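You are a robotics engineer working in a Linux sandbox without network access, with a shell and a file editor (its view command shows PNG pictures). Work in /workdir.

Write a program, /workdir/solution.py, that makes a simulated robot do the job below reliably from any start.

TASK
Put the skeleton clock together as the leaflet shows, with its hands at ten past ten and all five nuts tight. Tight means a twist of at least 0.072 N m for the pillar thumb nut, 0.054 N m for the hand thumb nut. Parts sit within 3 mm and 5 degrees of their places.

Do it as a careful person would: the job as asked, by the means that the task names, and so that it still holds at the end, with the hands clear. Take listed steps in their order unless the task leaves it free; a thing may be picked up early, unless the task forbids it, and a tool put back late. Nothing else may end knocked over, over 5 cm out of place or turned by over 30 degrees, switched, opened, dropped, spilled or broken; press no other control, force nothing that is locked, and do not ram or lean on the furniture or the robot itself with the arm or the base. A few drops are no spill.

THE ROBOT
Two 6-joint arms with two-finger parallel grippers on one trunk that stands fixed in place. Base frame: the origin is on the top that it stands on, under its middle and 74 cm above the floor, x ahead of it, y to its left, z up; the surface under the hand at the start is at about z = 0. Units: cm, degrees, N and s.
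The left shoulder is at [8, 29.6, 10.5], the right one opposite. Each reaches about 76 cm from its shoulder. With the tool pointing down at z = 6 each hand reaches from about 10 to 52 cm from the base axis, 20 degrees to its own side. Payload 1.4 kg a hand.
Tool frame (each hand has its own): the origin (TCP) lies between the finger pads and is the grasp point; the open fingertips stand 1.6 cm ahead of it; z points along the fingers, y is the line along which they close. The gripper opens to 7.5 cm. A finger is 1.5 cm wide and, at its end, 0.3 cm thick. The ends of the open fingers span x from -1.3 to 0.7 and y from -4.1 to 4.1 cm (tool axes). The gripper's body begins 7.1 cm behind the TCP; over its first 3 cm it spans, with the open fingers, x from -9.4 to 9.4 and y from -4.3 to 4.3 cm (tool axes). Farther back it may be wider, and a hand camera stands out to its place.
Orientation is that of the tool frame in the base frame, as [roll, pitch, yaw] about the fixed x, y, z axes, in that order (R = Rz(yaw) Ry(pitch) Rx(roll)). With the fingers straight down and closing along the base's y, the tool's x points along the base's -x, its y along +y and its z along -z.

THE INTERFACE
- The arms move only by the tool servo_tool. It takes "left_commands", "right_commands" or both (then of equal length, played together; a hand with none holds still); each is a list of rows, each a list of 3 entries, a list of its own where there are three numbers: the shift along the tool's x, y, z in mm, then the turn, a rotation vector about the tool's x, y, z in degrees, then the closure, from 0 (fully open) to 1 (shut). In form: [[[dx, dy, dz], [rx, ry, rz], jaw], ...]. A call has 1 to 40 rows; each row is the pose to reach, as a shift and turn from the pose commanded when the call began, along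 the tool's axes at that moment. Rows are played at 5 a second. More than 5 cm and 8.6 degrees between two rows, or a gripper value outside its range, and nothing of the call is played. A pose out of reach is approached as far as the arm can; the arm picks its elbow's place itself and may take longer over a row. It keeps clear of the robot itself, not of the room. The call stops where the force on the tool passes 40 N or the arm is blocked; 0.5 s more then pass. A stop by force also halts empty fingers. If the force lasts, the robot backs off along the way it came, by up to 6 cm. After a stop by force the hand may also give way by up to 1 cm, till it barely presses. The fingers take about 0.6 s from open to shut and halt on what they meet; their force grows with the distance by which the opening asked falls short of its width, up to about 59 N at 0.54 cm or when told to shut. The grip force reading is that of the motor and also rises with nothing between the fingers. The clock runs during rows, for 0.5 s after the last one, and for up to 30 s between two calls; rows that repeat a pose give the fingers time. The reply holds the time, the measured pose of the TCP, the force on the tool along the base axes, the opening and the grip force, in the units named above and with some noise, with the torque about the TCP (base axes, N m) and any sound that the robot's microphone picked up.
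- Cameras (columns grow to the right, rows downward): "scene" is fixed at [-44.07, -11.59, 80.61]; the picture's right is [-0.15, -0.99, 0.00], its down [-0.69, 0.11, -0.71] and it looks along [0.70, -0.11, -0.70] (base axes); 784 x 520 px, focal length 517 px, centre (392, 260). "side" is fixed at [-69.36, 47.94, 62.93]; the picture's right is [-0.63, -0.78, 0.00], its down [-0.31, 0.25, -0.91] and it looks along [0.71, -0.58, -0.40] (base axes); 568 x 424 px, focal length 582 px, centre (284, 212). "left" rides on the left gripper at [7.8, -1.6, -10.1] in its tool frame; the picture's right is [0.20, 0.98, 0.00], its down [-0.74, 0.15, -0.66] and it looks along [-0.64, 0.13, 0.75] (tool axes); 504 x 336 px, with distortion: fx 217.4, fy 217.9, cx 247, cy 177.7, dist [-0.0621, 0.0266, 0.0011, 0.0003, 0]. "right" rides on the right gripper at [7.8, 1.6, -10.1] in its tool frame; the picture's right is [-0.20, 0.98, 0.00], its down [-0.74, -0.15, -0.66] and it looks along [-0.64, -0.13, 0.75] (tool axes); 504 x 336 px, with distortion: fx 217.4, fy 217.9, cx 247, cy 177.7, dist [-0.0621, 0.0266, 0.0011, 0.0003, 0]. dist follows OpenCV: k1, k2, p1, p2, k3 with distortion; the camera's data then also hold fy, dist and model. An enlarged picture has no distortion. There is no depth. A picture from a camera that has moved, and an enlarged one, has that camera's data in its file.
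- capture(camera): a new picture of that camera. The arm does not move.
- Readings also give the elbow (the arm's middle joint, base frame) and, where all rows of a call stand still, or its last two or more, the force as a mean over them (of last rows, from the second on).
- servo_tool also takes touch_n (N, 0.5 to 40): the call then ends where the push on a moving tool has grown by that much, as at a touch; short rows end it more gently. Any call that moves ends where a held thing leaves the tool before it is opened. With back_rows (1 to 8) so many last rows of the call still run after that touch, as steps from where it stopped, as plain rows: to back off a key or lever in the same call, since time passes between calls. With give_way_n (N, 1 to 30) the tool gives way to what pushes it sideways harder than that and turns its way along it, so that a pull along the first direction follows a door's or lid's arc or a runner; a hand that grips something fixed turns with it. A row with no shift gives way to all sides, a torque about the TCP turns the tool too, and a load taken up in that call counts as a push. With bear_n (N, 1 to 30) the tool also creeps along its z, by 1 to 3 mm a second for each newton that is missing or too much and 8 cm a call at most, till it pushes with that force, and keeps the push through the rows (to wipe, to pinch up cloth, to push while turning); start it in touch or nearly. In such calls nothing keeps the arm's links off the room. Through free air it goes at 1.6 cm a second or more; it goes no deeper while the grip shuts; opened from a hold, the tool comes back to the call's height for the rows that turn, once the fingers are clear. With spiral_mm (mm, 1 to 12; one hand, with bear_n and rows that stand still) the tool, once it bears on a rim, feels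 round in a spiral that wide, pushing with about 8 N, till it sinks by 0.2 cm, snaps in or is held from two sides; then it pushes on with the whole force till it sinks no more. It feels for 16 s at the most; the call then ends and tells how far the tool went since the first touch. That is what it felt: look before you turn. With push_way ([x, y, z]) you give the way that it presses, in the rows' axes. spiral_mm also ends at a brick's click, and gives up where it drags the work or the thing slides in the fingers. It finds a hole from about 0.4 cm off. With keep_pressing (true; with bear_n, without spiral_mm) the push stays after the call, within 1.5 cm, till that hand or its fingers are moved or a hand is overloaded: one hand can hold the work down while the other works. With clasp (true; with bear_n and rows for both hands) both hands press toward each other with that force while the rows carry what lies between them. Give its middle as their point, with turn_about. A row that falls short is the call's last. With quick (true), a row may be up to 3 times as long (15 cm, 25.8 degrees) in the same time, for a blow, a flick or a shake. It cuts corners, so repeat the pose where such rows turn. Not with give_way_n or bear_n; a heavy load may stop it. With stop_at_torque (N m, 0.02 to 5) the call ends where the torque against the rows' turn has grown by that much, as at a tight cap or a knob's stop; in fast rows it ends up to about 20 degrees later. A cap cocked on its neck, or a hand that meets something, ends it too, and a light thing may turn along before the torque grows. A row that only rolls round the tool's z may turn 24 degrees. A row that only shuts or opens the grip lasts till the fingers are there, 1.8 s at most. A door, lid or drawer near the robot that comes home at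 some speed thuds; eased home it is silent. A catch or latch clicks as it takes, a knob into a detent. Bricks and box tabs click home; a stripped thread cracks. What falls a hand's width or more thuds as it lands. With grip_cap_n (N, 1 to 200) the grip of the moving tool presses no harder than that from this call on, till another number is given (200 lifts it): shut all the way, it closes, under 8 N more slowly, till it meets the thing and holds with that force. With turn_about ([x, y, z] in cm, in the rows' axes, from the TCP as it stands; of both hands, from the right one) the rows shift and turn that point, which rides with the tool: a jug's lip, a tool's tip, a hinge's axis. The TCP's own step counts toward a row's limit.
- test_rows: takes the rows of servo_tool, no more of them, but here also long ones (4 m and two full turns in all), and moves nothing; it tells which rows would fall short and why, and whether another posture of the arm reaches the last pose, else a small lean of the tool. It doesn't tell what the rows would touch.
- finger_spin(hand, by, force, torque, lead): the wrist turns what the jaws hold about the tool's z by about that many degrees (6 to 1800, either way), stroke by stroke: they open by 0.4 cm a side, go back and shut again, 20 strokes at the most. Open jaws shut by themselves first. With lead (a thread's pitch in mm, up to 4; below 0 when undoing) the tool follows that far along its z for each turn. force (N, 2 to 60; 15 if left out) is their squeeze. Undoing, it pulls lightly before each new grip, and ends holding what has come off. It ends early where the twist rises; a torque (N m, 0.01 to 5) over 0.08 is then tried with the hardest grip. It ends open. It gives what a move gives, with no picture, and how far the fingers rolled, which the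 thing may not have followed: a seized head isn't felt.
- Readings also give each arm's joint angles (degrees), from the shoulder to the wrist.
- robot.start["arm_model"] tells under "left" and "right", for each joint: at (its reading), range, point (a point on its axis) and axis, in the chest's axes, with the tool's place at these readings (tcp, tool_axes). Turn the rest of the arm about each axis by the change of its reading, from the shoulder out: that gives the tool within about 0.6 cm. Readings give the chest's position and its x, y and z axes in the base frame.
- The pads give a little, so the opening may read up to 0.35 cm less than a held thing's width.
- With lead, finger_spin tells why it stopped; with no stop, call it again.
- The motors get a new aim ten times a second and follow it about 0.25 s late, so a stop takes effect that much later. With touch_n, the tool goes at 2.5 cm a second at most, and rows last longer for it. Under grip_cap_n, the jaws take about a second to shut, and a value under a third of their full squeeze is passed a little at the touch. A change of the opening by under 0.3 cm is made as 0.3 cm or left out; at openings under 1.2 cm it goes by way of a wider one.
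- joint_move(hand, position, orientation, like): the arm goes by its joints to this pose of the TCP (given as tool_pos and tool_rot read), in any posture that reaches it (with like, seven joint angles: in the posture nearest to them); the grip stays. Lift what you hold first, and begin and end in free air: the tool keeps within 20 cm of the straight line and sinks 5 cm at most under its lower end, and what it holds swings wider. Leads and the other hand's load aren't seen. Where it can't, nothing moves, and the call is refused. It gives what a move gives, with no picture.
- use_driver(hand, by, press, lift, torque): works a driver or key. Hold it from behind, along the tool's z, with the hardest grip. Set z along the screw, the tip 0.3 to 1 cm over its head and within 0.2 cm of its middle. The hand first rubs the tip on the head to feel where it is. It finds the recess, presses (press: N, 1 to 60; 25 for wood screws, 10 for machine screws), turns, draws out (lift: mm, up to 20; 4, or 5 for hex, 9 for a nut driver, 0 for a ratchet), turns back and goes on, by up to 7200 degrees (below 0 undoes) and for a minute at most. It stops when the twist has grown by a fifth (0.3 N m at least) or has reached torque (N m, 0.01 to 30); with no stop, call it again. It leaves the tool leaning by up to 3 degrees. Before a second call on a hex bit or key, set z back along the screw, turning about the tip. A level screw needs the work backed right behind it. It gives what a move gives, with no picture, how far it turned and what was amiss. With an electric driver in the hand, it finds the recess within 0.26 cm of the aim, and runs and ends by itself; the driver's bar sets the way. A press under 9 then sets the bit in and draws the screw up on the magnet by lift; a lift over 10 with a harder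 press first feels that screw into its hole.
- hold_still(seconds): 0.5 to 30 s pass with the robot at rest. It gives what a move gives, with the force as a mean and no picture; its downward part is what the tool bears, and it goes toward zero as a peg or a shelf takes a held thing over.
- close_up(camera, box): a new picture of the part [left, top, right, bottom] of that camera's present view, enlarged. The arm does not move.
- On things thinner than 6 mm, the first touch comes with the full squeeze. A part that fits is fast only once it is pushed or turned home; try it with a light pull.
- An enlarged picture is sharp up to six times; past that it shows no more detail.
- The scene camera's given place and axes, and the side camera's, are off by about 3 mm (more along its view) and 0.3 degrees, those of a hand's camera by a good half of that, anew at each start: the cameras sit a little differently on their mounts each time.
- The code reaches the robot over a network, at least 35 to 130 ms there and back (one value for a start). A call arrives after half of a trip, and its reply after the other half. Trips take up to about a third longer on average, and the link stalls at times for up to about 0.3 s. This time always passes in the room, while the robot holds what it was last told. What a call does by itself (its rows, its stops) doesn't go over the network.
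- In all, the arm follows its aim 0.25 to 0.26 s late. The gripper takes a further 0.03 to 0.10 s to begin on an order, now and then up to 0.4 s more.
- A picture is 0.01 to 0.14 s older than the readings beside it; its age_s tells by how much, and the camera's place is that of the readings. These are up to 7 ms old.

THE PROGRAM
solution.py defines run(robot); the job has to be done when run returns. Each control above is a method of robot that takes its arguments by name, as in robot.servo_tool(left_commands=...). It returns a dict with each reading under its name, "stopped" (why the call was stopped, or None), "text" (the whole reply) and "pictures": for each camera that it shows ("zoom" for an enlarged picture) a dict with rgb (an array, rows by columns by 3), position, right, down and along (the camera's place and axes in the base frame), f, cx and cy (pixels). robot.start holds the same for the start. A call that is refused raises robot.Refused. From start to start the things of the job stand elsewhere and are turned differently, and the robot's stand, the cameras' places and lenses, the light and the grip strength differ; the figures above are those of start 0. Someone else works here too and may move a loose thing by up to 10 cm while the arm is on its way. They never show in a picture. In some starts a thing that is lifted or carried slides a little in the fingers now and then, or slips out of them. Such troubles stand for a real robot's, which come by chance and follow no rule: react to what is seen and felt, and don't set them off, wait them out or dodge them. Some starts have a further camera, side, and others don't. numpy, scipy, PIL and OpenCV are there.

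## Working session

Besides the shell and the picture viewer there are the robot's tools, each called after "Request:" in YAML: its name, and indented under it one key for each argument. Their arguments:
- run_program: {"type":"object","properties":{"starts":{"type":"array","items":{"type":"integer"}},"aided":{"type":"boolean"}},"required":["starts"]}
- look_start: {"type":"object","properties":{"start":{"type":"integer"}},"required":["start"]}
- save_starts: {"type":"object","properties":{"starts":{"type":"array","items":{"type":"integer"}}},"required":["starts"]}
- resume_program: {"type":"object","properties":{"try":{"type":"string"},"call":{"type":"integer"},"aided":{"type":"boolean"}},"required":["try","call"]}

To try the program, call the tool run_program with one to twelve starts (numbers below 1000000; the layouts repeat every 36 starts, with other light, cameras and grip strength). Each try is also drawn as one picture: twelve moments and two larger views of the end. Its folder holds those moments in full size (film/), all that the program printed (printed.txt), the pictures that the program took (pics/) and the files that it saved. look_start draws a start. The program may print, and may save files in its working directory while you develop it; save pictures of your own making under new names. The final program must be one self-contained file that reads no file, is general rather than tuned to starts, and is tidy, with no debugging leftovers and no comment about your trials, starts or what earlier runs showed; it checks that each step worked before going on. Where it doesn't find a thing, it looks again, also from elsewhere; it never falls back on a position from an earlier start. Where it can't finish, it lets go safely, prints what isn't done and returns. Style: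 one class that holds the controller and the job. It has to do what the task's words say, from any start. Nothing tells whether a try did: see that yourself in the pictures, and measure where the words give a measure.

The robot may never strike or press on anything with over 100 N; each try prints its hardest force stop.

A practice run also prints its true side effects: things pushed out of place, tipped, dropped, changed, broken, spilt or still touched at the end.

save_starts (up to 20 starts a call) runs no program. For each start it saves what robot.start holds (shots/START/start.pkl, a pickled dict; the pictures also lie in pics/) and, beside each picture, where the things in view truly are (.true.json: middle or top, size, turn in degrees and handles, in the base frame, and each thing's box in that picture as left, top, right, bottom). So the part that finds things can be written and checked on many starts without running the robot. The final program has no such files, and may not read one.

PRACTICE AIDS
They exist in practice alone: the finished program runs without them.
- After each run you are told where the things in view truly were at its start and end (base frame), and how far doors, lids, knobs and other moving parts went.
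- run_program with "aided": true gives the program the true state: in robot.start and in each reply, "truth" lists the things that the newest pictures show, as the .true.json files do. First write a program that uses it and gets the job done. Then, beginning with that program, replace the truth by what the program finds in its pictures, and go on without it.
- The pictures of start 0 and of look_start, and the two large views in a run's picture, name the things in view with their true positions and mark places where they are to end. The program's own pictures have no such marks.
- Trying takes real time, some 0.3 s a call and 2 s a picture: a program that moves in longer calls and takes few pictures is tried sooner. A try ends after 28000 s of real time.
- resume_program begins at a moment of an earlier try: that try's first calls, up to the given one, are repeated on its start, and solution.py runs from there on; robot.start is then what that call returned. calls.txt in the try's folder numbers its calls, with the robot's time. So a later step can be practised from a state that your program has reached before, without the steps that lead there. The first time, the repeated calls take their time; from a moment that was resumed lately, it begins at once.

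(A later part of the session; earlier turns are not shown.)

```bash
cd /workdir; cat src/70_plan.py; sed -n 1,190p src/80_job.py
```

```text
    # ------------------------------------------------------------ choosing grasps

    def holds(self, part, tipped):
        """Tool poses in the part's frame, by kind of hold and yaw, with a cost for each and the pitch of each kind."""
        sides = [-4.6, 4.6] if part.solid is DIAL else [0.0]
        pitch, side, deep = (a.reshape(-1, 1) for a in np.meshgrid(PITCHES, sides, [1, 0] if tipped else [1]))
        tools = pinch(np.maximum(part.low + 0.15, 0.37 * (pitch > 0.85)), pitch, YAWS, side, deep)
        return tools, ((pitch - 0.25) / 0.6) ** 2 - deep + np.where(self.leeroom(part, tools, 0.5) > 0, 1, np.inf), pitch

    def tilts(self, part, pitch):
        """How a part in a steep hold leans as it is stood on the table: no more than lets it right itself."""
        foot = np.linalg.norm(part.solid.corners[part.solid.corners[:, 2] < 0.1, :2], axis=1).max()
        most = 0.78 * np.arctan2(min(foot, 0.9), part.low + 0.7)
        tilt = np.clip(pitch - np.clip(pitch, -0.62, 0.77), -most, most)
        return pose(np.multiply.outer(foot * np.abs(np.sin(tilt)), UP), rz(YAWS) @ ry(tilt) @ rz(-YAWS))

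    def leeroom(self, part, tools, extra):
        """The gap between the part and the gripper, opened by that much more, at these tool poses in the part's frame."""
        balls = gripper_balls(part.width + extra, (0, 0))
        room = part.solid.distance(carry(tools, balls[:, :3]).reshape(-1, 3)).reshape(*tools.shape[:-2], -1) - balls[:, 3]
        return room.min(-1)

    def rate(self, arm, tools, rises, widths, skip=None):
        """A cost for coming down to each tool pose past these heights; without `skip`, by reach alone."""
        joints = arm.solve(np.stack([shifted(tools, UP * rise) for rise in rises]))
        slack, low = arm.slack(joints).min(0), np.nan_to_num(joints[0])
        cost = (low[..., 4] / 0.9) ** 2 + (low[..., 5] / 1.6) ** 2 + np.maximum(-low[..., 2] - 0.5, 0) * 2 + 2 / np.maximum(slack, 1)
        for other, tried in self.shunned:
            cost += 4 * (other is arm) * (np.abs(low - tried).max(-1) < 0.22)
        good = slack > 1.0
        for width in widths if skip is not None else ():
            centres, radii = arm.balls(joints[0, good], width)
            cost[good] += 3 * np.maximum(1.2 - (centres[..., 2] - radii)[:, radii > 1].min(1), 0) / len(widths)
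            good[good] = (centres[..., 2] - 1.25 * radii).min(1) > -0.1
            if good.any():
                room = self.clearance(arm, joints[:, good].reshape(-1, 6), width, -0.9, skip + self.arms).reshape(len(rises), -1).min(0)
                tight = np.maximum(1 - self.keep_out(arm, joints[:, good].reshape(-1, 6), width), 0).reshape(len(rises), -1).max(0)
                cost[good] += (0.5 / np.maximum(room, 0.1) + 2.5 * tight ** 2) / len(widths)
                good[good] = room > 0.15
        return np.where(good, cost, np.inf)

    def rate_picks(self, part, at, tools):
        """For each arm, a cost for taking the part with these holds where it rests at that pose."""
        room = np.min([self.leeroom(part, shifted(tools, rise * at[2, :3]), extra)
                       for rise, extra in ((0.45, 2.0), (0.45, 1.2), (1.2, 2.0), (2.2, 2.0))], 0)
        cost = np.where(room > 0.1, 7 * np.maximum(0.45 - room, 0), np.inf) + (tools[..., :3, 1] @ at[2, :3] / 0.2) ** 2
        sunk = self.sunk(carry(at, part.solid.corners))
        at = shifted(at, UP * np.clip(sunk, -0.4 * (sunk > -1), 0.8))
        return [self.rate(arm, at @ tools, [0, 1.5, 3], [part.width + 2.0], [part]) + cost for arm in self.arms]

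    def plan(self, part, start):
        """The next move for the part from that pose, if there is one: arm, hold, and its pose at the seat or where to regrasp it."""
        tools, cost, pitch = self.holds(part, lean(start) > 40)
        steep = np.select([np.abs(pitch - 0.04) > 0.67, np.abs(pitch - 0.15) > 0.45], [np.inf, 8.0])
        tilts = self.tilts(part, pitch * (lean(start) > 40))
        seat = self.board.at @ part.seat
        rises = [0.1, *np.linspace(1.0, part.gates[0] + 1.6, 4)]
        picks = [pick + cost for pick in self.rate_picks(part, start, tools)]
        seats = [self.rate(arm, seat @ tools, rises, [part.width + 0.9, part.width], [part]) + cost + steep for arm in self.arms]

        def join(first, second):
            """Costs by turn of the part between two places, with the best kind of hold and yaw for each."""
            totals = np.array([first + np.roll(second, -turn, 1) for turn in range(len(YAWS))]).reshape(len(YAWS), -1)
            return totals.min(1), totals.argmin(1)

        def move(arm, choices, turn, at):
            hold, tilt = (poses.reshape(-1, 4, 4)[choices[turn]] for poses in (tools, tilts))
            return arm, hold, at @ pose(axes=rz(YAWS[turn])) @ tilt

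        def via(spot, skip):
            at, found = pose(spot), []
            there = [self.rate(arm, at @ tilts @ tools, [0, 1.5, 3], [part.width + 2.0], skip) + cost for arm in self.arms]
            onward = np.min([join(put, again)[0] for put, again in zip(seats, there)], 0)
            onward = np.minimum(onward if part.keyed else onward.min(), 40 + np.linalg.norm(spot - seat[:3, 3]) / 2)
            for arm, pick, put in zip(self.arms, picks, there):
                totals, choices = join(pick, put)
                turn = (totals + onward).argmin()
                found.append(((totals + onward)[turn] + 2, move(arm, choices, turn, at)))
            return min(found, key=lambda o: o[0])

        options = []
        for arm, pick, put in zip(self.arms, picks, seats):
            totals, choices = join(pick, put)
            turn = 0 if part.keyed else totals.argmin()
            options.append((totals[turn], move(arm, choices, turn, seat)))
        if min(o[0] for o in options) > 9 and np.isfinite(picks).any():
            spots = sorted(self.free_spots(part), key=lambda spot: via(spot, None)[0])
            options += [via(spot, [part]) for spot in spots[:8]]
        total, chosen = min(options, key=lambda o: o[0])
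        return chosen if np.isfinite(total) else None

    def turn_round(self, part):
        """A move that lays a tipped part down so that an arm can stand it up, or else with its top more toward the arm."""
        up, wide = part.at[2, :3], [part.width + 2.0]
        tools = np.array([side_pinch(part.low + height, side * pitch, YAWS) for height in (0.35, 0.75) for side in (1, -1)
                          for pitch in np.radians(np.arange(50, 131, 10))]).reshape(2 * 2, -1, 4, 4)
        cost = np.where(self.leeroom(part, tools, 0.5) > 0.05, 10 * (1 + tools[..., :3, 2] @ up), np.inf)
        standing = self.holds(part, True)[0].reshape(-1, 4, 4)
        standing = standing[(np.abs(standing[:, :3, 1] @ up) < 0.13) & (standing[:, :3, 2] @ up < -0.6)]
        places, options = self.placements(part, part.at[:3, :3]), []
        onward = np.min([self.rate(arm, places[:, None] @ standing, [0, 3], wide, [part]) for arm in self.arms], (0, 2), initial=99)
        for arm, picks in zip(self.arms, self.rate_picks(part, part.at, tools)):
            outward = places[:, :3, 3] - arm.base
            amiss = (outward * places[:, :3, 2]).sum(1) / np.linalg.norm(outward, axis=1)
            for kind, pick in zip(tools, picks + cost):
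                if np.isfinite(pick.min()):
                    hold = kind[pick.argmin()]
                    totals = pick.min() + self.rate(arm, places @ hold, [0, 3], wide, [part]) + np.minimum(onward, 60 + 15 * amiss)
                    options.append((totals.min(), (arm, hold, places[totals.argmin()])))
        total, chosen = min(options, key=lambda o: o[0], default=(np.inf, None))
        return chosen if np.isfinite(total) else None

    def placements(self, part, axes):
        """Poses at free spots of the table in which the part is tipped as these axes say."""
        corners = part.solid.corners @ axes.T
        resting = pose(-axes @ part.solid.middle * [1, 1, 0] - UP * corners[:, 2].min(), axes)
        return np.array([pose(spot, rz(yaw)) @ resting for spot in self.free_spots(part) for yaw in YAWS])

    def place_for(self, arm):
        """The pose on the table in which the arm can best leave what it holds: upright, or else as it was found."""
        part = arm.held
        for axes in (np.eye(3), arm.origin[:3, :3]):
            places = self.placements(part, axes)
            cost = self.rate(arm, places @ inverse(arm.grasp), [0.2, 1.5, 3], [part.width + 1.0], [part])
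            if np.isfinite(cost).any():
                return places[np.argmin(cost + 0.05 * np.linalg.norm(places[:, :3, 3] - part.at[:3, 3], axis=1))]
        return arm.origin

    def free_spots(self, part):
        """Places on the table with room for the part and the fingers."""
        grid = np.array([(x, y, 0.0) for x in np.arange(12, 58, 3.0) for y in np.arange(-51, 52, 3.0)])
        grid = grid[np.linalg.norm(grid - self.board.at[:3, 3], axis=1) < 48]
        room = (grid @ self.walls[:, :3].T + self.walls[:, 3]).min(1, initial=99) - 8
        for body, at in self.bodies([part, *self.arms]):
            room = np.minimum(room, body.distance(carry(inverse(at), grid + UP * 0.5)))
        room = np.minimum(room, carry(inverse(self.leaflet.at), grid)[:, 1] + 62)
        room -= np.linalg.norm(part.solid.corners[:, :2], axis=1).max()
        spots = []
        for i in np.argsort(-np.minimum(room, 5) + 0.01 * np.linalg.norm(grid - self.board.at[:3, 3], axis=1)):
            if room[i] > 1.5 and all(np.linalg.norm(grid[i] - spot) > 5 for spot in spots):
                spots.append(grid[i])
        return spots or [part.at[:3, 3] * [1, 1, 0]]

    # ------------------------------------------------------------ handling a part

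    def approach(self, arm, tool, rise, margin=2.0):
        """Go to the tool pose, raised by as much of that height as the arm can reach."""
        joints = self.line(arm, tool, shifted(tool, UP * rise))[-1]
        self.aimed = [(arm, arm.solve(tool))]
        if arm.slack(joints) <= -1.0:
            raise Trouble("a place is out of reach")
        self.travel(arm, joints, margin)

    def lift(self, arm, least):
        """Go straight up by at least that much, and till the fingers and their load are clear of the pins."""
        low = carry(arm.tool @ arm.grasp, arm.held.solid.corners) if arm.held else carry(arm.tool, [(0, 0, TIP)])
        pins = carry(self.board.at, [(0, 0, ARBOR_TOP), *((*place, STUD_TOP) for place in [*PILLARS, *PINS.values()])])
        beneath = cdist(pins[:, :2], low[:, :2]).min(1) < 2.5
        self.glide(arm, shifted(arm.goal, UP * (pins[beneath, 2] + 1 - low[:, 2].min()).max(initial=least)), 0.8)

    def pick(self, arm, part, hold):
        """Take the part; False, with the part untouched, if it lies otherwise than the hold was chosen for."""
        planned, arm.opening = part.at, part.width + 2.0
        self.approach(arm, part.at @ hold, 6)
        self.see_part(arm, part, afresh=True)
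        change = gap(planned, part.at)
        if np.linalg.norm(change[:3]) > 1.5 or np.linalg.norm(change[3:]) > 0.14:
            return False
        for attempt, rise in enumerate((1.4, 0.8, 0.8, 0.8, 0.8)):
            self.stroke(arm, shifted(part.at @ hold, UP * rise), 2.0)
            self.see_part(arm, part)
            miss = gap(arm.tool, part.at @ hold)[:3]
            self.say("pick miss", miss + UP * rise)
            if attempt and np.hypot(*miss[:2]) < 0.1 + 0.03 * attempt:
                break
        for _ in range(3):
            self.glide(arm, shifted(arm.goal, UP * (miss[2] - min(0.15 * part.fumbles, 0.4))), 0.3)
            self.see_part(arm, part)
            miss = gap(arm.tool, part.at @ hold)[:3]
            self.say("down miss", miss)
            if not -0.7 < miss[2] < -0.15:
                break
        if miss[2] < -0.35 or np.hypot(*miss[:2]) > 0.4:
            raise Trouble(f"the fingers do not get to the {part.name}")
        grasp, part.fumbles = inverse(arm.tool) @ part.at, part.fumbles + 1
        if not self.grip(arm, part, 50 if part.solid.radius > 5 else 35):
            self.set_jaws(arm, part.width + 2.0)
            part.sure = False
            raise Trouble(f"the {part.name} was not caught by the fingers")
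        grasp[:3, :3] = swing(grasp[:3, 2], unit(grasp[:3, 2] * [1, 0, 1])) @ grasp[:3, :3]
        grasp[1, 3] = inverse(hold)[1, 3]
        arm.held, arm.grasp, arm.origin, part.seated, part.likeness = part, grasp, part.at, False, 0.6
        self.lift(arm, 4)
        if not self.see_held(arm):
            raise Trouble(f"the {part.name} is not in the fingers as it should be")
        part.fumbles = 0
        return True

    def let_go(self, arm, rise):
        part, arm.held = arm.held, None
        part.spread = loose(0.15, 0.1, 1.0, 2.0 * part.keyed)
        self.set_jaws(arm, part.width + 0.9)
        self.lift(arm, rise)

    def set_down(self, arm, at):
        """Put the held part on the table."""
        part = arm.held
        self.approach(arm, at @ inverse(arm.grasp), 4)
        self.see_held(arm)
        self.stroke(arm, shifted(at, UP * 1.2) @ inverse(arm.grasp), 2.0)
        self.see_held(arm, 0.05)
        self.glide(arm, shifted(arm.goal, UP * max(self.sunk(carry(part.at, part.solid.corners)) - 0.5, -2.2)), 0.3)
        self.say("set down", part.at[:3, 3] - at[:3, 3])
        self.let_go(arm, 5)
        if lean(at) < 40:
            part.at = pose(part.at[:3, 3] - UP * at[2, 3], rz(heading(part.at)))
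        part.spread = part.solid.leeway(part.at, 0.3, 0.2)
        self.see_part(arm, part, afresh=True)

    def circle(self, arm, reach):
        """Take the held part once round the last goal, so that it finds the pin on whose tip it rests."""
        pivot, angles = arm.goal @ arm.grasp, np.linspace(0, 2 * np.pi, 13) + self.random.uniform(0, 2 * np.pi)
        steps = [reach * np.array([np.cos(a), np.sin(a), 0, 0, 0, 0.12 * arm.held.keyed * np.sin(2 * a)]) for a in angles]
        route = arm.solve(np.array([nudged(pivot, step) for step in [steps[0] / 2, *steps, steps[0] / 2, np.zeros(6)]]) @ inverse(arm.grasp))
        if arm.slack(route).min() > -1.0:
            self.follow(arm, route)

    def thread(self, arm, turn):
        """Put the held part over its pin and bring it down to its seat; `turn` is its pose there on the board."""
        part, board, first = arm.held, self.board.at, arm.held.gates[0]
        away, aside = unit(turn[:3, :3] @ carry(inverse(arm.grasp), arm.mount[:3, 3]) * [-1, -1, 0]), np.zeros(3)

        def tool(height, by=0):
            return board @ shifted(turn, UP * height + by + aside - GLARE * away) @ inverse(arm.grasp)

        def look():
            """How high the part is over its seat, and how far beside its aim."""
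            nonlocal board
            board = self.watch_board(arm)
            if not self.see_held(arm, 0.05):
                raise Trouble(f"the {part.name} is not in the fingers as it should be")
            off = gap(turn, inverse(board) @ part.at) + [*(GLARE * away), 0, 0, 0]
            self.say("off", off * [1, 1, 1, 57, 57, 57], self.reply[arm.name + "_ft_force"])
            return off[2], (off[:3] - aside) * [1, 1, 0]

        def catches(reaches):
            """Lower the part onto the tip of its pin, feeling round if it sticks there."""
            depth, grasp = 0.22 if part.twist else 0.3, arm.grasp
            for reach in reaches:
                self.glide(arm, tool(first - depth - 0.35), 0.3)
                if reach:
                    self.circle(arm, reach)
                height, off = look()
                astray = np.linalg.norm(off + aside) > 0.33 or np.linalg.norm(gap(grasp, arm.grasp)[3:]) > 0.1
                if astray or height < first - depth:
                    return not astray
            return False

        def sinks(gate, below):
            """Lower the part along its pin till it is below that height, steering against any offset; its last height."""
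            push = np.zeros(3)
            for reach in (0, 0.1, 0.18, 0.26, 0.18):
                self.glide(arm, tool(below - 0.35, push), 0.3 if gate else 0.5)
                if reach:
                    self.circle(arm, reach)
                height, off = look()
                if height < below:
                    break
                if np.linalg.norm(off) > 0.1:
                    push = np.clip(push - off, -0.5, 0.5)
                    self.glide(arm, tool(height + 0.4, push), 0.3)
            return height

        shifts = np.array([np.zeros(3), *(rz(yaw) @ (reach, 0, 0) for reach in (0.6, 1.2) for yaw in YAWS[::3])])
        joints = arm.solve(np.array([tool(first + 1.2, shift) for shift in shifts]))
        room = np.where(arm.slack(joints) > 1, self.clearance(arm, np.nan_to_num(joints), part.width, skip=self.arms, laden=True), -9)
        wide = shifts[np.argmax(np.minimum(room, 1.1) - 0.2 * np.linalg.norm(shifts, axis=1))]
        self.approach(arm, tool(first, wide), 3)
        look()
        if self.clearance(arm, self.line(arm, tool(0.1), tool(first)), part.width + 0.5, skip=self.arms).min() < -0.25:
            raise Trouble(f"the {part.name} has turned too far in the fingers")
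        self.stroke(arm, tool(first + 1.0, wide), 2.0)
        look()
        misses = 0
        for attempt in range(12):
            self.stroke(arm, tool(first + 0.35), 2.0)
            if np.linalg.norm(look()[1]) > 0.1 + 0.02 * attempt:
                continue
            if catches((0, 0.1, 0.18)[:misses + 2]):
                break
            self.glide(arm, shifted(arm.goal, UP * 1.5))
            aside, misses = (-0.18, 0.15, 0.0, -0.33)[misses % 4] * away, misses + 1
            self.say("missed the pin", misses)
        else:
            raise Trouble(f"the {part.name} does not go onto its pin")
        for gate in part.gates[1:]:
            self.glide(arm, tool(gate + 0.3), 0.5)
            look()
            if sinks(gate, gate - 0.3) > gate - 0.3:
                raise Trouble(f"the {part.name} does not go onto its pin")
        if not part.twist and sinks(0, 0.17) > 0.6:
            raise Trouble(f"the {part.name} does not go down to its seat")

    def put_on(self, arm, at):
        """Fit the held part, let it go and see that it is in its place."""
        part = arm.held
        self.thread(arm, inverse(self.board.at) @ at)
        self.let_go(arm, max(part.gates[0] - part.low + 1.5, 3))
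        if not self.check_seat(arm, part):
            self.lose(part, "did not stay in its place")

    def check_seat(self, arm, part):
        """Whether the part is on its pin; it counts as seated if it is also down and turned as it should be."""
        due, board = part.gates[0] - 0.35 if part.twist else 0.0, self.watch_board(arm)
        for height in (due, 0.6 - due):
            off = self.see_seated(arm, part, board, height)
            self.say("RESULT", part.name, None if off is None else off * [1, 1, 1, 57, 57, 57])
            if off is not None:
                part.at, part.spread = self.board.at @ nudged(part.seat, off * [0, 0, 1, 0, 0, part.keyed]), loose(0.1, 0.1, 0.5, 2.0 * part.keyed)
                part.seated, part.sure = off[2] < due + 0.25 and abs(off[5]) * part.keyed < np.radians(3.5), True
                return True
        return False

    # ------------------------------------------------------------ nuts

    def sweep(self, nut):
        """The arm, the tool's pitch and the widest range of yaws with which to turn the nut."""
        yaws, seat, options = np.radians(np.arange(0, 720, 5)), self.board.at @ nut.seat, []
        for arm in self.arms:
            for pitch in np.radians([0, 6, 12, 20, 30]):
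                joints = arm.solve(seat @ pinch(0.3, pitch, yaws))
                free = (arm.slack(joints) > 2.5) & (arm.slack(arm.solve(seat @ pinch(1.3, pitch, yaws))) > 0)
```

```bash
cd /workdir; sed -n 191,340p src/80_job.py; cat src/60_look.py
```

```text
                if free.any():
                    free[free] = self.clearance(arm, joints[free], nut.width + 1.4, skip=[nut, *self.arms]) > 0.1
                runs = np.flatnonzero(np.diff([0, *free, 0])).reshape(-1, 2)
                for start, end in runs:
                    busy = np.linalg.norm(arm.tool[:3, 3] - seat[:3, 3]) < 10
                    options.append((yaws[end - 1] - yaws[start] - 3 * pitch + busy, arm, pitch, yaws[end - 1], yaws[start]))
        if not options or max(o[3] - o[4] for o in options) < 0.6:
            raise Trouble(f"no room to turn the {nut.name}")
        return max((o for o in options if o[3] - o[4] >= 0.6), key=lambda o: o[0])[1:]

    def screw(self, nut):
        """Run the nut down stroke by stroke till the twist rises, then prove it with a slow stroke to twice what is due."""
        arm, pitch, first, last = self.sweep(nut)
        board, middle = self.board.at, (first + last) / 2
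        self.say("span", arm.name, np.degrees([pitch, first, last]))

        def tool(yaw):
            return board @ nut.seat @ pinch(0.3, pitch, yaw)

        def roll(start, end, pace, **options):
            route = arm.solve(tool(np.linspace(start, end, 24)[1:]))
            if arm.slack(route).min() <= -1.0:
                raise Trouble(f"no room to turn the {nut.name}")
            arm.mark = arm.read
            return self.follow(arm, self.paced(arm, [arm.joints, *route], pace), **options)

        self.make_way(arm, *arm.solve(tool(np.linspace(first, last, 5))))
        arm.opening = nut.width + 1.4
        self.approach(arm, tool(middle), 3, 1.0)
        board = self.watch_board(arm)
        self.stroke(arm, tool(middle), 2.0)
        yaw, stops, height = middle, 0, (inverse(board @ nut.seat) @ nut.at)[2, 3]
        for _ in range(int(np.radians(4500) / (first - last))):
            if not roll(yaw, first, 3.8):
                raise Trouble("the arm was stopped beside the nut")
            board = self.watch_board(arm)
            off = self.see_seated(arm, nut, board, height)
            if off is None:
                self.lose(nut, "did not stay on its stud")
            height, nut.at = off[2], shifted(self.board.at @ nut.seat, UP * off[2])
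            if stops >= 2 and height < 0.2:
                nut.tight = True
                return self.lift(arm, 3)
            gripped = self.grip(arm, nut, 30)
            end, pace, torque = (max(last, first - 1.0), 1.0, 2.0) if stops else (last, 3.0, 1.3)
            stops = stops + 1 if gripped and not roll(first, end, pace, stop_at_torque=torque * nut.twist) else 0
            yaw = middle + wrap(heading(inverse(board @ nut.seat) @ arm.tool @ pose(axes=FLIP)) - middle)
            self.say("stroke", height, stops, np.degrees(first - yaw), np.degrees(arm.read - arm.aim)[5], self.reply[arm.name + "_moment"], self.reply[arm.name + "_ft_force"], arm.width, gap(tool(yaw), arm.tool)[:3] @ arm.tool[:3, :3])
            self.set_jaws(arm, nut.width + 1.4)
            if stops > 4 or not gripped:
                break
        raise Trouble(f"the {nut.name} does not get tight")

    # ------------------------------------------------------------ the job

    def advance(self, part):
        """Do the next thing that the part needs."""
        self.aimed = []
        if not self.board.sure:
            self.find_board_again()
        elif part.at is None:
            self.find_again(part)
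        elif not part.sure:
            for arm in islice(self.visits(carry(part.at, part.solid.middle), 22), 2):
                self.see_part(arm, part, afresh=True)
            part.sure = True
        elif part.seated:
            self.screw(part)
        else:
            move = self.plan(part, part.at) or (lean(part.at) > 30 and self.turn_round(part))
            if not move:
                part.sure = False
                raise Trouble(f"the {part.name} cannot be reached")
            arm, hold, at = move
            final = np.linalg.norm(at[:3, 3] - carry(self.board.at, part.seat[:3, 3])) < 0.1
            self.say("plan", part.name, arm.name, final, at[:3, 3], lean(hold @ pose(axes=FLIP)), np.degrees(arm.solve(part.at @ hold)), np.degrees(arm.solve(at @ hold)))
            self.make_way(arm, arm.solve(part.at @ hold), arm.solve(at @ hold))
            if self.pick(arm, part, hold):
                (self.put_on if final else self.set_down)(arm, at)

    def find_again(self, part):
        """Look for a lost part: on its pin if it was lost there, then all over the bench."""
        seat = carry(self.board.at, part.seat[:3, 3])
        if part.near is not None and np.hypot(*(part.near - seat)[:2]) < 1.5:
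            if any(self.check_seat(arm, part) for arm in islice(self.visits(seat, 20), 2)):
                return
        self.search([part], part.near)
        if part.at is None:
            raise Trouble(f"the {part.name} was not found")

    def find_board_again(self):
        was = self.board.at
        for arm in self.visits(was[:3, 3], 42, floor=14):
            found = self.find_big(self.board, BOARD_FACE, lattice(-16, 17, -16, 17, 2) + was[:3, 3], YAWS[:12], YAWS, [arm])
            seen, self.board.at = self.board.at, was
            if found:
                self.place_board(seen)
                self.doubt[36:, 36:] += loose(0.7, 0, 0, 2)
                self.board.sure = True
                return
        raise Trouble("the backboard was not found again")

    def recover(self):
        """Get the fingers out of the work, and put whatever they hold on the table."""
        for arm in self.arms:
            for _ in range(4):
                self.shunned += self.aimed
                self.aimed, arm.goal, arm.mark = [], arm.tool, arm.read
                try:
                    if not arm.held and arm.width > 0.6:
                        self.set_jaws(arm, max(arm.opening, arm.width + 0.9 * (arm.opening < arm.width - 0.3)))
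                    self.lift(arm, 4 * (arm.tool[2, 3] < 18))
                    if arm.held:
                        self.set_down(arm, self.place_for(arm))
                    break
                except Trouble as trouble:
                    self.say("TROUBLE in recover", trouble)
            if arm.held:
                raise Trouble(f"the {arm.held.name} cannot be put down")

    def fit_part(self, part):
        troubles, self.shunned = [], []
        for _ in range(30):
            try:
                self.advance(part)
            except Trouble as trouble:
                troubles.append(str(trouble))
                self.say("TROUBLE", trouble)
                self.recover()
                if troubles.count(troubles[-1]) == 6:
                    raise
            if part.seated and (part.tight or not part.twist):
                return
        raise Trouble(f"the {part.name} does not come to rest in its place")

    def survey(self):
        """Find the furniture, learn the arms' errors and find the parts."""
        for arm in self.arms:
            self.take_aim(arm)
        self.find_room()
        self.find_peg_board([name for name in ("scene", "side") if name in self.lenses])
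        for arm in self.arms:
            self.park(arm)
        for arm in self.arms:
            self.calibrate(arm)
            self.park(arm)
        self.search(self.parts)

    # ------------------------------------------------------------ looking

    def lens(self, camera):
        """The whole field of a fixed camera (by name) or of an arm's."""
        if not isinstance(camera, Arm):
            return self.lenses[camera]
        self.lenses[camera.name].frame = camera.camera(camera.joints)
        return self.lenses[camera.name]

    def shoot(self, camera, box=(0, 0, 1, 1), skip=()):
        """A picture of that part of the camera's field, with what may hide things in it."""
        lens, arm = self.lens(camera), camera if isinstance(camera, Arm) else None
        reply = self.call("close_up", camera=arm.name if arm else camera, box=(box * np.tile(lens.size, 2)).tolist())
        view = View(reply["pictures"]["zoom"], lens.frame)
        if arm:
            arm.read = arm.solve(arm.stand @ view.told @ inverse(arm.mount))
            view.frame = arm.camera(arm.joints)
        view.hidden = self.bodies([arm, *skip]) + ([(fingers(arm.width), arm.tool)] if arm else [])
        return view

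    def snap(self, camera, points, skip=(), margin=0.5):
        """An enlarged picture of these points."""
        lens = self.lens(camera)
        places = np.clip(lens.project(points) / lens.size, 0, 1)
        low, high = places.min(0), places.max(0)
        half = np.clip(((high - low) / 2 + margin * lens.scale(np.mean(points, 0)) / lens.size).max(), 1 / 12, 0.5)
        middle = np.clip((low + high) / 2, half, 1 - half)
        return self.shoot(camera, np.clip([*(middle - half), *(middle + half)], 0, 1), skip)

    def slope_of(self, arm, at):
        """How a pose that the arm's camera tells depends on what is being learnt, and its covariance from the joints' play."""
        slope, first, sway = np.zeros((6, 42)), 18 * self.arms.index(arm), arm.sway(arm.joints, at)
        slope[:, first:first + 18] = sway
        return slope, PLAY ** 2 * sway[:, :6] @ sway[:, :6].T

    def doubt_of(self, arm, at):
        slope, play = self.slope_of(arm, at)
        return slope @ self.doubt @ slope.T + play

    def learn(self, miss, slope, noise):
        """A Kalman step for both arms' joint offsets, camera mounts and stands and for the backboard's pose."""
        gain = self.doubt @ slope.T @ np.linalg.inv(slope @ self.doubt @ slope.T + noise)
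        step = gain @ miss
        for arm, (offset, shift, stand) in zip(self.arms, step[:36].reshape(2, 3, 6)):
            arm.offset, arm.shift, arm.stand = arm.offset + offset, arm.shift + shift, nudged(np.eye(4), stand) @ arm.stand
        self.doubt = self.doubt - gain @ slope @ self.doubt
        self.place_board(nudged(self.board.at, step[36:]))

    def place_board(self, at):
        for part in self.parts:
            if part.seated:
                part.at = at @ inverse(self.board.at) @ part.at
        self.board.at = at

    def find(self, view, solid, at, spread, turns=(0.0,), pivot=None):
        """The best fit (pose, covariance, share of edges found) near a pose that is known as `spread` says.

        The search starts from these turns about the pivot's z axis, or else about the upright.
        """
        pivot = pose(carry(at, solid.middle)) if pivot is None else pivot
        reach = 3 * np.sqrt(np.linalg.eigvalsh(spread[:3, :3])[-1])
        guesses = [at]
        if reach > 0.45:
            grain = min(max(solid.radius / 25, 0.06), 0.25)
            turned = [pivot @ pose(axes=rz(turn)) @ inverse(pivot) @ at for turn in turns]
            guesses = [guess for _, guess in slide(view, solid, turned, reach, grain=grain)]
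            reach = 0.25 + 0.07 * solid.radius * (reach > 2)
        fits = [fit([view], solid, guess, spread, max(reach, 0.2), mean=at) for guess in guesses]
        return max(fits, key=lambda f: f[2], default=(at, spread, 0.0))

    def see_fingers(self, arm):
        """Learn how the camera sits from where it sees the fingertips."""
        solid = fingers(arm.width)
        view = self.snap(arm, carry(arm.tool, [(x, y, z) for x, z in ((0, 1.5), (-2, -2)) for y in (-2.5, 2.5)]))
        view.hidden = []
        seen, spread, found = self.find(view, solid, arm.tool, loose(0.2, tilt=0.4))
        if found > 0.4:
            slope = self.slope_of(arm, seen)[0] * (np.arange(42) % 18 // 6 == 1)
            self.learn(gap(seen, arm.tool), slope, 2 * spread + loose(0.02, tilt=1.0))
        return found

    def see_board(self, arm):
        """The backboard's pose as the arm's camera sees it from here, or None; the calibration learns from it."""
        slope, play = self.slope_of(arm, self.board.at)
        slope[:, 36:] = -np.eye(6)
        spread = slope @ self.doubt @ slope.T + play + loose(0.06, tilt=0.1, turn=0.4)
        dial = [part for part in self.parts if part.solid is DIAL and part.seated]
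        solid, turns = BOARD_WITH_DIAL if dial else BOARD, int(33 * np.sqrt(spread[5, 5]))
        view = self.snap(arm, carry(self.board.at, BOARD.corners), [self.board, *dial], 3 * np.sqrt(spread.diagonal()[:3].max()))
        seen, spread, found = self.find(view, solid, self.board.at, spread, 0.07 * np.arange(-turns, turns + 1))
        self.note("board", view, solid, seen, found, gap(self.board.at, seen))
        if found < 0.45:
            return None
        first = 18 * self.arms.index(arm)
        self.doubt[36:, 36:] += loose(0.015, 0, 0, 0.07)
        self.doubt[first:first + 6, first:first + 6] += np.eye(6) * np.radians(0.02) ** 2
        self.learn(gap(seen, self.board.at), slope, 4 * spread + loose(0.02, tilt=0.08) + play)
        return arm.camera(arm.joints) @ inverse(view.frame) @ seen

    def outlooks(self, arm, target, distance, count, margin=3.0, floor=FLOOR):
        """Joint angles, well apart, from which the arm's camera sees the target from about that far."""
        n = 3000
        joints = self.random.uniform(LOWEST + 0.08, HIGHEST - 0.08, (n, 6))
        toward = np.arctan2(*(target - arm.base)[1::-1])
        joints[:, 0], joints[:, 1], joints[:, 4:] = toward + joints[:, 0] / 4, self.random.uniform(-0.6, 1.0, n), joints[:, 4:] * [0.35, 0.45]
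        joints[:, 2:4] = self.random.uniform([-1.0, -1.2], [0.8, -0.12], (n, 2))
        cameras = arm.camera(joints)
        local = np.einsum("nji,nj->ni", cameras[:, :3, :3], target - cameras[:, :3, 3])
        away = np.linalg.norm(local, axis=1)
        steep = (cameras[:, 2, 3] - target[2]) / away
        cost = 3 * np.abs(np.log(away / distance)) + 4 * np.maximum(0.7 - steep, 0) + 0.3 * np.abs(joints - arm.joints).max(1)
        good = (np.abs(local[:, 0]) < 0.55 * local[:, 2]) & (np.abs(local[:, 1] + 0.3 * local[:, 2]) < 0.17 * local[:, 2]) & (arm.slack(joints) > 3)
        good &= arm.place(joints)[:, 2, 3] > floor + margin + TIP
        order = np.flatnonzero(good)[np.argsort(cost[good])][:80]
        if len(order):
            order = order[self.clearance(arm, joints[order], arm.width, FLOOR, laden=True) > margin]
        chosen = []
        for _ in range(min(count, len(order))):
            apart = np.min([np.linalg.norm(joints[order] - other, axis=1) for other in chosen] or [0 * order], 0)
            chosen.append(joints[order[np.argmax(1.5 * apart - cost[order])]])
        return chosen

    def visits(self, target, distance, floor=FLOOR):
        """Take the arms, the nearer one first, to places from which they see the target; yields the arm at each."""
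        for arm in sorted(self.arms, key=lambda arm: np.linalg.norm(arm.base - target)):
            self.make_way(arm)
            for joints in self.outlooks(arm, target, distance, 2, floor=floor):
                if self.get_to(arm, joints):
                    yield arm

    def calibrate(self, arm):
        """Learn the arm's errors and its camera's place from views of the backboard."""
        self.set_jaws(arm, 3.0)
        views = [joints for away in (27, 40) for joints in self.outlooks(arm, self.board.at[:3, 3] + 3 * UP, away, 4, margin=3.9)]
        for i, joints in enumerate(views):
            if self.get_to(arm, joints, 3.5 if i == 0 else 2.5):
                if i < 2:
                    self.see_fingers(arm)
                self.see_board(arm)

    def watch_board(self, arm):
        """As see_board, but looking ever wider if the backboard has been moved."""
        for slack in (0, 0.7, 4.0):
            self.doubt[36:, 36:] += loose(slack, 0, 0, 6 * slack)
            seen = self.see_board(arm)
            if seen is not None:
                return seen
        self.board.sure = False
        raise Trouble("the backboard is not where it was")

    def see_part(self, arm, part, afresh=False):
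        """Look at a loose part where it is believed to be; `afresh` also asks whether it leans or lies."""
        solid, spread = part.solid, part.spread + self.doubt_of(arm, part.at)
        view = self.snap(arm, carry(part.at, solid.corners), [part], 0.3 + 3 * np.sqrt(spread.diagonal()[:3].max()))
        seen, known, found = self.find(view, solid, part.at, spread, SWINGS if spread[5, 5] > 0.08 ** 2 else (0,))
        score = support(view, solid, seen)
        if afresh and score < 0.5:
            for other, _, at, _ in self.recognise(view, view.project(carry(part.at, part.points)), [solid], False):
                if other > max(score, 0.3):
                    score, seen, known = other, at, solid.leeway(at, 0.3, 0.3) / 4
        self.note(part.name, view, solid, seen, (found, score), gap(part.at, seen))
        if score < 0.22 + 0.1 * afresh and found < 0.5:
            self.lose(part, "is not where it was")
        part.at, part.spread = solid.squared(seen), known + loose(0.03, tilt=0.2)

    def see_held(self, arm, slack=0.1):
        """Look how the held part sits in the fingers, more widely if it seems to have slid; False if it isn't seen."""
        part, pads, fits = arm.held, arm.tool @ pose((0, 0, 1)), []
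        view = self.snap(arm, carry(part.at, part.solid.corners), [part], 0.8)
        for slid, tipped, turns in ((slack, 0.3 * slack, 0), (0.3, 0.12, 0), (0.4, 0.3, 4)):
            spread = passed_on(np.diag([slid, 0.03, slid, 0.012, tipped, 0.2 * slid * part.keyed + 1e-3]) ** 2, pads, part.at)
            seen, _, found = self.find(view, part.solid, part.at, spread, 0.13 * np.arange(-turns, turns + 1), pads @ pose(axes=rx(np.pi / 2)))
            fits.append((found - 0.04 * len(fits), seen))
            if max(f[0] for f in fits) > part.likeness - 0.06 * len(fits):
                break
        found, seen = max(fits, key=lambda f: f[0])
        self.note("held", view, part.solid, seen, (found, len(fits)), gap(part.at, seen))
        if found > 0.3:
            part.at, part.likeness, arm.grasp = seen, found, inverse(arm.tool) @ seen
        return found > 0.3

    def see_seated(self, arm, part, board, height=0.0):
        """How far the part on its pin is from its seat, in the board's axes."""
        seat = board @ part.seat
        view = self.snap(arm, carry(seat, part.solid.corners), [part], 0.8)
        spread = loose(0.03, 0.16, 3.0 if part.solid is MINUTE_HAND else 0.5, 6 * part.keyed)
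        seen, _, found = self.find(view, part.solid, shifted(seat, UP * height), spread, SWINGS if part.keyed else (0,))
        self.note("seated", view, part.solid, seen, (found, support(view, part.solid, seen)), gap(seat, seen))
        return gap(part.seat, inverse(board) @ seen) if found > 0.36 else None

    def lose(self, part, why):
        """Forget where the part is, but for the place round which to search."""
        part.near, part.at, part.seated = part.at[:3, 3] * [1, 1, 0], None, False
        raise Trouble(f"the {part.name} {why}")

    def note(self, *_):
        pass
```

```bash
cd /workdir; cat src/65_search.py; sed -n 60,135p src/40_arm.py
```

```text
    # ------------------------------------------------------------ searching

    def find_big(self, thing, face, places, yaws, turns, cameras):
        """Look for a big thing at these places with one camera after another; True if it is found."""
        best, thing.at = 0.55, None
        for camera in cameras:
            for guess in hunt([self.shoot(camera)], face, places, yaws, 4):
                doubt = self.doubt_of(camera, guess) if isinstance(camera, Arm) else loose(0.7, 0.05, 0.1, 0.5)
                view = self.snap(camera, carry(guess, face), [thing], 6)
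                at, _, found = self.find(view, thing.solid, guess, doubt + loose(1.5, 0.1, 0.3, 10), turns)
                seen, view.hidden = len(visible_edges(view, thing.solid, at)[0]), []
                found *= min(2 * seen / max(len(visible_edges(view, thing.solid, at)[0]), 150), 1)
                self.note(thing.name, view, thing.solid, at, found, gap(guess, at))
                if found > best:
                    best, thing.spread = found, doubt
                    thing.at = pose(view.on_level(view.project(at[:3, 3])), rz(heading(at)))
                if best > 0.7:
                    return True
        return thing.at is not None

    def find_room(self):
        """Find the backboard and the leaflet, which tells where the walls are, with the arms drawn in."""
        fixed = [name for name in ("scene", "side") if name in self.lenses]
        yaws = [arm.joints[0] for arm in self.arms]
        for inward in (0, 0.6, 0.3, 0.9):
            for arm, yaw in zip(self.arms, yaws):
                self.travel(arm, np.array([yaw - np.sign(arm.base[1]) * inward, -0.17, -0.3, -0.35, 0, 0]))
            cameras = fixed + self.arms * (inward > 0)
            if self.board.at is None:
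                self.find_big(self.board, BOARD_FACE, lattice(-10, 76, -76, 76, 2), YAWS[:12], YAWS, cameras)
            if self.board.at is not None:
                places = lattice(-56, 56, -56, 56, 2)
                places = places[np.abs(np.linalg.norm(places, axis=1) - 36) < 20] + self.board.at[:3, 3]
                if self.find_big(self.leaflet, LEAFLET_FACE, places, np.radians(np.arange(-180, 1, 7.5)), [0], cameras):
                    return self.place_walls()
        raise Trouble("the backboard and the leaflet were not found")

    def place_walls(self):
        """One wall is behind the leaflet; the other is taken to be as near as the things on the bench allow."""
        back = inverse(self.leaflet.at)
        places = [arm.base for arm in self.arms] + [thing.at[:3, 3] for thing in self.things if thing.at is not None]
        self.walls = np.array([[0, -1, 0, 10.5], [-1, 0, 0, max(carry(back, places)[:, 0].max() + 10, 52)]]) @ back

    def bench(self, places):
        """How far these places lie inside the part of the bench where the kit may be."""
        back = inverse(self.leaflet.at)
        x, y, _ = np.moveaxis(carry(back, places), -1, 0)
        return np.min([64 - np.abs(x), 6 - y, y - min(carry(back, arm.base)[1] for arm in self.arms) + 10], 0)

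    def sunk(self, corners):
        """How far a thing with these corners has to rise to rest on the table or the peg board."""
        peg_board = self.peg_board.at
        raised = peg_board is not None and PEG_BOARD.distance(carry(inverse(peg_board), corners) * [1, 1, 0] + UP / 2) < 0
        return (raised - corners[:, 2]).max()

    def rest(self, solid, axes, view, pixel):
        """The pose in which the solid, so turned, rests with its middle at that pixel."""
        corners, height = (solid.corners - solid.middle) @ axes.T, 1.0
        for _ in range(3):
            height += self.sunk(corners + view.on_level(pixel, height))
        return pose(view.on_level(pixel, height) - axes @ solid.middle, axes)

    def recognise(self, view, pixels, solids, upright):
        """Sightings (score, solid, pose, eye) of these solids, upright or else tipped, among the edges at these pixels."""
        low, high = pixels.min(0), pixels.max(0)
        size = np.linalg.norm(high - low) / view.scale(view.on_level((low + high) / 2, 1))
        cells = tuple(np.clip(pixels, 0, view.size - 1).astype(int).T[::-1])
        sightings = []
        for solid in (solid for solid in solids if size > 1.2 * solid.radius - 0.5):
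            guesses = [self.rest(solid, axes, view, (low + high) / 2) for axes in solid.stances(upright)]
            reach = 0.5 + max(size / 5, size / 2 - solid.radius)
            for match, guess in slide(view, solid, guesses, reach, 3, grain=0.06 + solid.radius / 40):
                guess = self.rest(solid, guess[:3, :3], view, view.project(carry(guess, solid.middle)))
                if match < 0.15:
                    break
                elif upright:
                    at = fit([view], solid, guess, solid.leeway(guess, 0.6, 0.3), 0.2 + solid.radius / 20)[0]
                else:
                    at = self.find(view, solid, guess, solid.leeway(guess, 0.3, 0.3), SWINGS)[0]
                within, around = (cover(view, [(solid, at)], 1, grow)[cells].sum() for grow in (0.25, 1.3))
                score = support(view, solid, at) * min(exposed(view, solid, at) + 0.2, 1) - 0.4 * (1 - within / (around + 1))
                if score > 0.2:
                    at = self.read_dial(view, at) if solid is DIAL else at
                    sightings.append((score - 0.04 * (not upright), solid, at, view.frame[:3, 3]))
        return sightings

    def read_dial(self, view, at):
        """The dial's pose, turned so that its numerals fall where the picture has them."""
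        face = np.zeros((120, 120), np.float32)
        for hour in range(1, 13):
            x, y = 60 + 45 * np.sin(hour * np.pi / 6), 60 - 45 * np.cos(hour * np.pi / 6)
            cv2.putText(face, str(hour), (int(x - 3.5 * len(str(hour))), int(y + 5)), cv2.FONT_HERSHEY_COMPLEX_SMALL, 0.55, 1.0)
        ring = np.array([rz(a) @ (r, 0, 2.5) for r in np.linspace(3.8, 5.1, 12) for a in np.radians(np.arange(360))])
        drawn = cv2.remap(cv2.GaussianBlur(face, (0, 0), 1.2), (ring[None, :, :2] * [10, -10] + 59.5).astype(np.float32), None, cv2.INTER_LINEAR)
        tones = view.sample(view.project(carry(at, ring))[None])[0, :, 0].reshape(12, 360)
        paper = cv2.blur(cv2.dilate(np.tile(tones.max(0), 3)[None], np.ones((1, 15))), (15, 1))[:, 360:720]
        ink = paper - tones
        ink /= cv2.blur(cv2.dilate(np.tile(ink.max(0), 3)[None], np.ones((1, 31))), (15, 1))[:, 360:720] + 0.1
        match = np.fft.irfft(np.fft.rfft(ink - ink.mean()) * np.conj(np.fft.rfft(drawn.reshape(12, 360)))).sum(0)
        return at @ pose(axes=rz(np.radians(match.argmax())))

    def bare(self, arm, joints, points, grow):
        """Which points on the bench the arm's camera sees clear of the robot and of the known things."""
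        eye, (centres, radii) = arm.camera(joints)[:3, 3], arm.balls(joints, arm.width)
        apart = np.linalg.norm(centres - eye, axis=1) > radii + 1
        own = [(fingers(arm.width), arm.place(joints)), (Balls(centres[apart], radii[apart]), np.eye(4))]
        return unhidden(eye, points, own, -0.3) & unhidden(eye, points, self.bodies([arm, self.peg_board]), -grow)

    def in_sight(self, arm, joints, cells):
        """Which cells of the table the arm's camera sees well with these joint angles."""
        lens = self.lenses[arm.name]
        lens.frame = arm.camera(joints)
        way = lens.frame[:3, 3] - cells
        good = lens.inside(lens.project(cells), 18) & (np.linalg.norm(way, axis=1) < np.minimum(58, way[:, 2] / 0.6))
        for step in ((1.5, 0, 0), (-1.5, 0, 0), (0, 1.5, 0), (0, -1.5, 0)):
            good[good] = self.bare(arm, joints, cells[good] + step, 0.8)
        return good

    def next_look(self, cells, weights):
        """The arm and the joint angles from which most of the unseen cells can be seen, and their weight."""
        options = [(0.0, None, None)]
        for target in cells[self.random.choice(len(cells), 5, p=weights / weights.sum())]:
            for arm in self.arms:
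                for joints in self.outlooks(arm, target, 42, 4, floor=9):
                    options.append((weights[self.in_sight(arm, joints, cells)].sum(), arm, joints))
        return max(options, key=lambda o: o[0])

    def see_big(self, arm, thing, face):
        """Bring the belief about a big thing into line with what the arm's camera shows of it."""
        if exposed(self.lens(arm), thing.solid, thing.at) > 0.2:
            view = self.snap(arm, carry(thing.at, face), [thing], 2)
            at, _, found = self.find(view, thing.solid, thing.at, loose(0.5, 0.15, 0.4, 1.5))
            self.note(thing.name, view, thing.solid, at, support(view, thing.solid, at), gap(thing.at, at))
            if support(view, thing.solid, at) > 0.45:
                thing.at = at

    def patches(self, arm):
        """Groups of points on the bench where the arm's camera shows edges that nothing known explains."""
        marks = np.zeros((800, 800), np.uint8)
        for u, v in ((0, 0), (0.48, 0), (0, 0.48), (0.48, 0.48)):
            view = self.shoot(arm, (u, v, u + 0.52, v + 0.52), [self.peg_board])
            busy = view.busy().astype(np.uint8)
            if self.peg_board.at is not None:
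                for point in carry(self.peg_board.at, PEG_BOARD.outline(carry(inverse(self.peg_board.at), view.frame[:3, 3]), 0.2)[0]):
                    if view.inside(view.project(point), -10):
                        cv2.circle(busy, view.project(point).round().astype(int), int(0.25 * view.scale(point)) + 2, 0, -1)
            points = view.on_level(np.argwhere(busy)[:, ::-1], 0.5)
            marks[tuple(np.clip(points[:, :2] * 4 + 400, 0, 799).astype(int).T)] = 1
            self.quad(view, arm)
        cells = np.argwhere(marks)
        points = np.column_stack([(cells - 399.5) / 4, np.full(len(cells), 0.5)])
        good = (self.bench(points) > 0) & (np.linalg.norm(points - view.frame[:3, 3], axis=1) < 62)
        good[good] = self.bare(arm, arm.joints, points[good], 0.8)
        marks[tuple(cells[~good].T)] = 0
        labels = cv2.connectedComponents(cv2.dilate(marks, np.ones((4, 4))))[1][tuple(cells.T)] * good
        groups = [points[labels == label] for label in set(labels) - {0}]
        return [g for g in groups if len(g) >= 12 and np.ptp(g, axis=0).max() < 24 and np.linalg.eigvalsh(np.cov(g.T))[1] > 0.22 ** 2]

    def scan(self, arm):
        """Enlarged pictures, with the pixels of its edges, of each unknown thing that the arm's camera shows."""
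        if exposed(self.lens(arm), BOARD, self.board.at) > 0.8:
            self.see_board(arm)
        if self.peg_board.at is None:
            self.find_peg_board([arm])
        else:
            self.see_big(arm, self.peg_board, PEG_FACE)
        self.see_big(arm, self.leaflet, LEAFLET_FACE)
        for points in self.patches(arm):
            view = self.snap(arm, points, [self.peg_board], 2.0)
            self.blob(view, points)
            yield view, view.project(points)

    def find_peg_board(self, cameras):
        places = lattice(-30, 80, -80, 80, 2)
        apart = np.minimum(*(t.solid.distance(carry(inverse(t.at), places + UP)) for t in (self.board, self.leaflet)))
        places = places[(self.bench(places) > 6) & (apart > 8)]
        self.find_big(self.peg_board, PEG_FACE, places, YAWS[:6], np.add.outer([0, np.pi / 2], [0, -0.12, 0.12]).ravel(), cameras)

    def allot(self, parts, sightings, least):
        """Give each part the best sighting that scores at least this and isn't taken; the kinds left without one."""
        for part in parts:
            part.at = None
        for score, solid, at, eye in sorted(sightings, key=lambda s: -s[0]):
            part = next((part for part in parts if part.at is None and part.solid is solid), None)
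            if part is None or score <= least:
                continue
            middle, points = carry(at, solid.middle), carry(at, [solid.middle, *part.points])
            ray = unit(middle - eye)
            if all(other.solid.distance(carry(inverse(other.at), points)).min() > 0.3
                   and np.linalg.norm(np.cross(carry(other.at, other.solid.middle) - eye, ray)) > 1.5
                   for other in parts if other.at is not None):
                part.at, part.sure = solid.squared(at), score > 0.42 and lean(at) < 6
                part.spread = solid.leeway(at, 0.45, 0.15) + block_diag(np.outer(ray, ray) * (0.4 / ray[2]) ** 2, np.zeros((3, 3)))
        return list(dict.fromkeys(part.solid for part in parts if part.at is None))

    def search(self, parts, near=None):
        """Look over the bench with the hand cameras till these parts are found, first round the place `near`."""
        cells = lattice(-40, 90, -90, 90, 3)
        cells = cells[(self.bench(cells) > 0) & (cells @ self.walls[0, :3] + self.walls[0, 3] > 0)]
        sightings, puzzles = [], []
        missing = solids = self.allot(parts, sightings, 1)
        for sure, fair in ((0.45, 0.34), (0.55, 0.3), (0.55, 0.25)):
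            weights = np.ones(len(cells)) if near is None else 1 + 30 * np.exp(-((cells - near) ** 2).sum(1) / 12 ** 2)
            for count in range(14):
                gain, arm, joints = self.next_look(cells, weights)
                self.set_jaws(arm, 0.5)
                if not self.get_to(arm, joints):
                    continue
                weights = weights * np.where(self.in_sight(arm, joints, cells), 1e-3, 1)
                self.say("look", arm.name, gain, weights.sum(), np.degrees(joints))
                for view, pixels in self.scan(arm):
                    found = self.recognise(view, pixels, solids, True)
                    self.say("  found", [(next(p.name for p in parts if p.solid is s[1]), round(float(s[0]), 2), s[2][:2, 3].round().tolist()) for s in sorted(found, key=lambda s: -s[0])[:2]])
                    sightings += found
                    puzzles += [(view.slim(), pixels)] * all(score < 0.6 for score, *_ in found)
                missing, last = self.allot(parts, sightings, sure), gain < 4 or count == 13
                while puzzles and missing and (last or len(missing) < 3):
                    found = self.recognise(*puzzles.pop(), missing, False)
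                    self.say("  tipped", [(next(p.name for p in parts if p.solid is s[1]), round(float(s[0]), 2), s[2][:2, 3].round().tolist(), round(lean(s[2]))) for s in sorted(found, key=lambda s: -s[0])[:2]])
                    sightings += found
                if not self.allot(parts, sightings, sure) or last:
                    break
            if not self.allot(parts, sightings, fair):
                break
        self.place_walls()
        self.band = np.radians([[0.25, 0.9, 0.7, 0.7, 0.6, 0.65], [0.25, 1.15, 1.3, 0.6, 0.6, 0.65]])
        self.read = self.aim = self.mark = self.solve(told_pose(start, name))
        self.way = np.ones(6)
        self.width = self.opening = min(start[name + "_width"], 7.5)
        self.held = self.grasp = self.origin = self.goal = self.landing = None

    @property
    def joints(self):
        return self.read + self.offset

    @property
    def tool(self):
        return self.place(self.joints)

    def camera(self, joints):
        return self.place(joints) @ nudged(self.mount, self.shift)

    def sway(self, joints, at):
        """How a pose that is tied to the camera moves with each joint, the camera's mount and the arm's stand."""
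        seen = inverse(self.camera(joints)) @ at
        cameras = [*self.camera(joints + 1e-4 * np.eye(6)),
                   *(self.place(joints) @ nudged(self.mount, self.shift + step) for step in 1e-4 * np.eye(6)),
                   *(nudged(np.eye(4), step) @ self.camera(joints) for step in 1e-4 * np.eye(6))]
        return np.array([gap(at, camera @ seen) for camera in cameras]).T / 1e-4

    def links(self, joints):
        """Shoulder, elbow, end of the forearm, the wrist's frame before its roll, and the tool's pose."""
        yaw, (upper, fore, wrist) = self.stand[:3, :3] @ rz(joints[..., 0]), np.moveaxis(np.cumsum(joints[..., 1:4], -1), -1, 0)
        shoulder = carry(self.stand, self.base) + 2 * yaw[..., 0]
        elbow = shoulder + UPPER_ARM * (yaw @ ry(upper))[..., 2]
        end = elbow + yaw @ ry(fore) @ FOREARM
        axes = yaw @ ry(wrist)
        hand = pose(end - WRIST * axes[..., 2], axes @ rx(joints[..., 4]))
        axes = hand[..., :3, :3] @ rz(joints[..., 5])
        return shoulder, elbow, end, hand, pose(hand[..., :3, 3] + axes @ REACH, axes @ FLIP)

    def place(self, joints):
        return self.links(joints)[-1]

    def solve(self, tool):
        """The joint angles for tool poses; NaN where they are out of reach."""
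        tool = inverse(self.stand) @ tool
        axes = tool[..., :3, :3] @ FLIP
        x, y, z = np.moveaxis(tool[..., :3, 3] - axes @ REACH - self.base, -1, 0)
        yaw = np.arctan2(y, x)
        m = rz(-yaw) @ axes
        pitch = np.arctan2(m[..., 0, 2], m[..., 2, 2])
        out, up, fore = np.hypot(x, y) - 2 + WRIST * np.sin(pitch), z + WRIST * np.cos(pitch), np.linalg.norm(FOREARM)
        bend = (out ** 2 + up ** 2 - UPPER_ARM ** 2 - fore ** 2) / (2 * UPPER_ARM * fore)
        bend = np.arccos(np.where(np.abs(bend) <= 1, bend, np.nan))
        upper = np.arctan2(out, up) - np.arctan2(fore * np.sin(bend), UPPER_ARM + fore * np.cos(bend))
        elbow = bend - np.arctan2(FOREARM[0], FOREARM[2])
        return np.stack([yaw, upper, elbow, pitch - upper - elbow, -np.arcsin(np.clip(m[..., 1, 2], -1, 1)),
                         np.arctan2(m[..., 1, 0], m[..., 1, 1])], -1)

    def slack(self, joints):
        """How far (degrees) the nearest joint is from its end; negative beyond it."""
        read = joints - self.offset
        room = np.minimum(read - LOWEST, HIGHEST - read).min(-1)
        return np.degrees(np.nan_to_num(room, nan=-1.0))

    def balls(self, joints, width):
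        """Centres and radii of spheres that fill the arm; the gripper's come first."""
        shoulder, elbow, end, hand, tool = self.links(joints)
        grip = gripper_balls(width, self.mount[:3, 3])
        wrist = carry(hand, [(0, 0, 0), (5.3, 0, 0), (2.5, 4, 6), (2.5, -4, 6)])
        limbs = np.stack([a + (b - a) * share for a, b in ((end, elbow), (elbow, shoulder))
                          for share in np.arange(5) / 5], -2)
        return (np.concatenate([carry(tool, grip[:, :3]), wrist, limbs], -2),
                np.concatenate([grip[:, 3], [3.5, 3.7, 4, 4], [4.5] * 5, [6, 5.5, 4.5, 4.5, 4.5]]))


def told_pose(reply, name):
    return pose(reply[name + "_tool_pos"], Rotation.from_euler("xyz", reply[name + "_tool_rot"], degrees=True).as_matrix())
```

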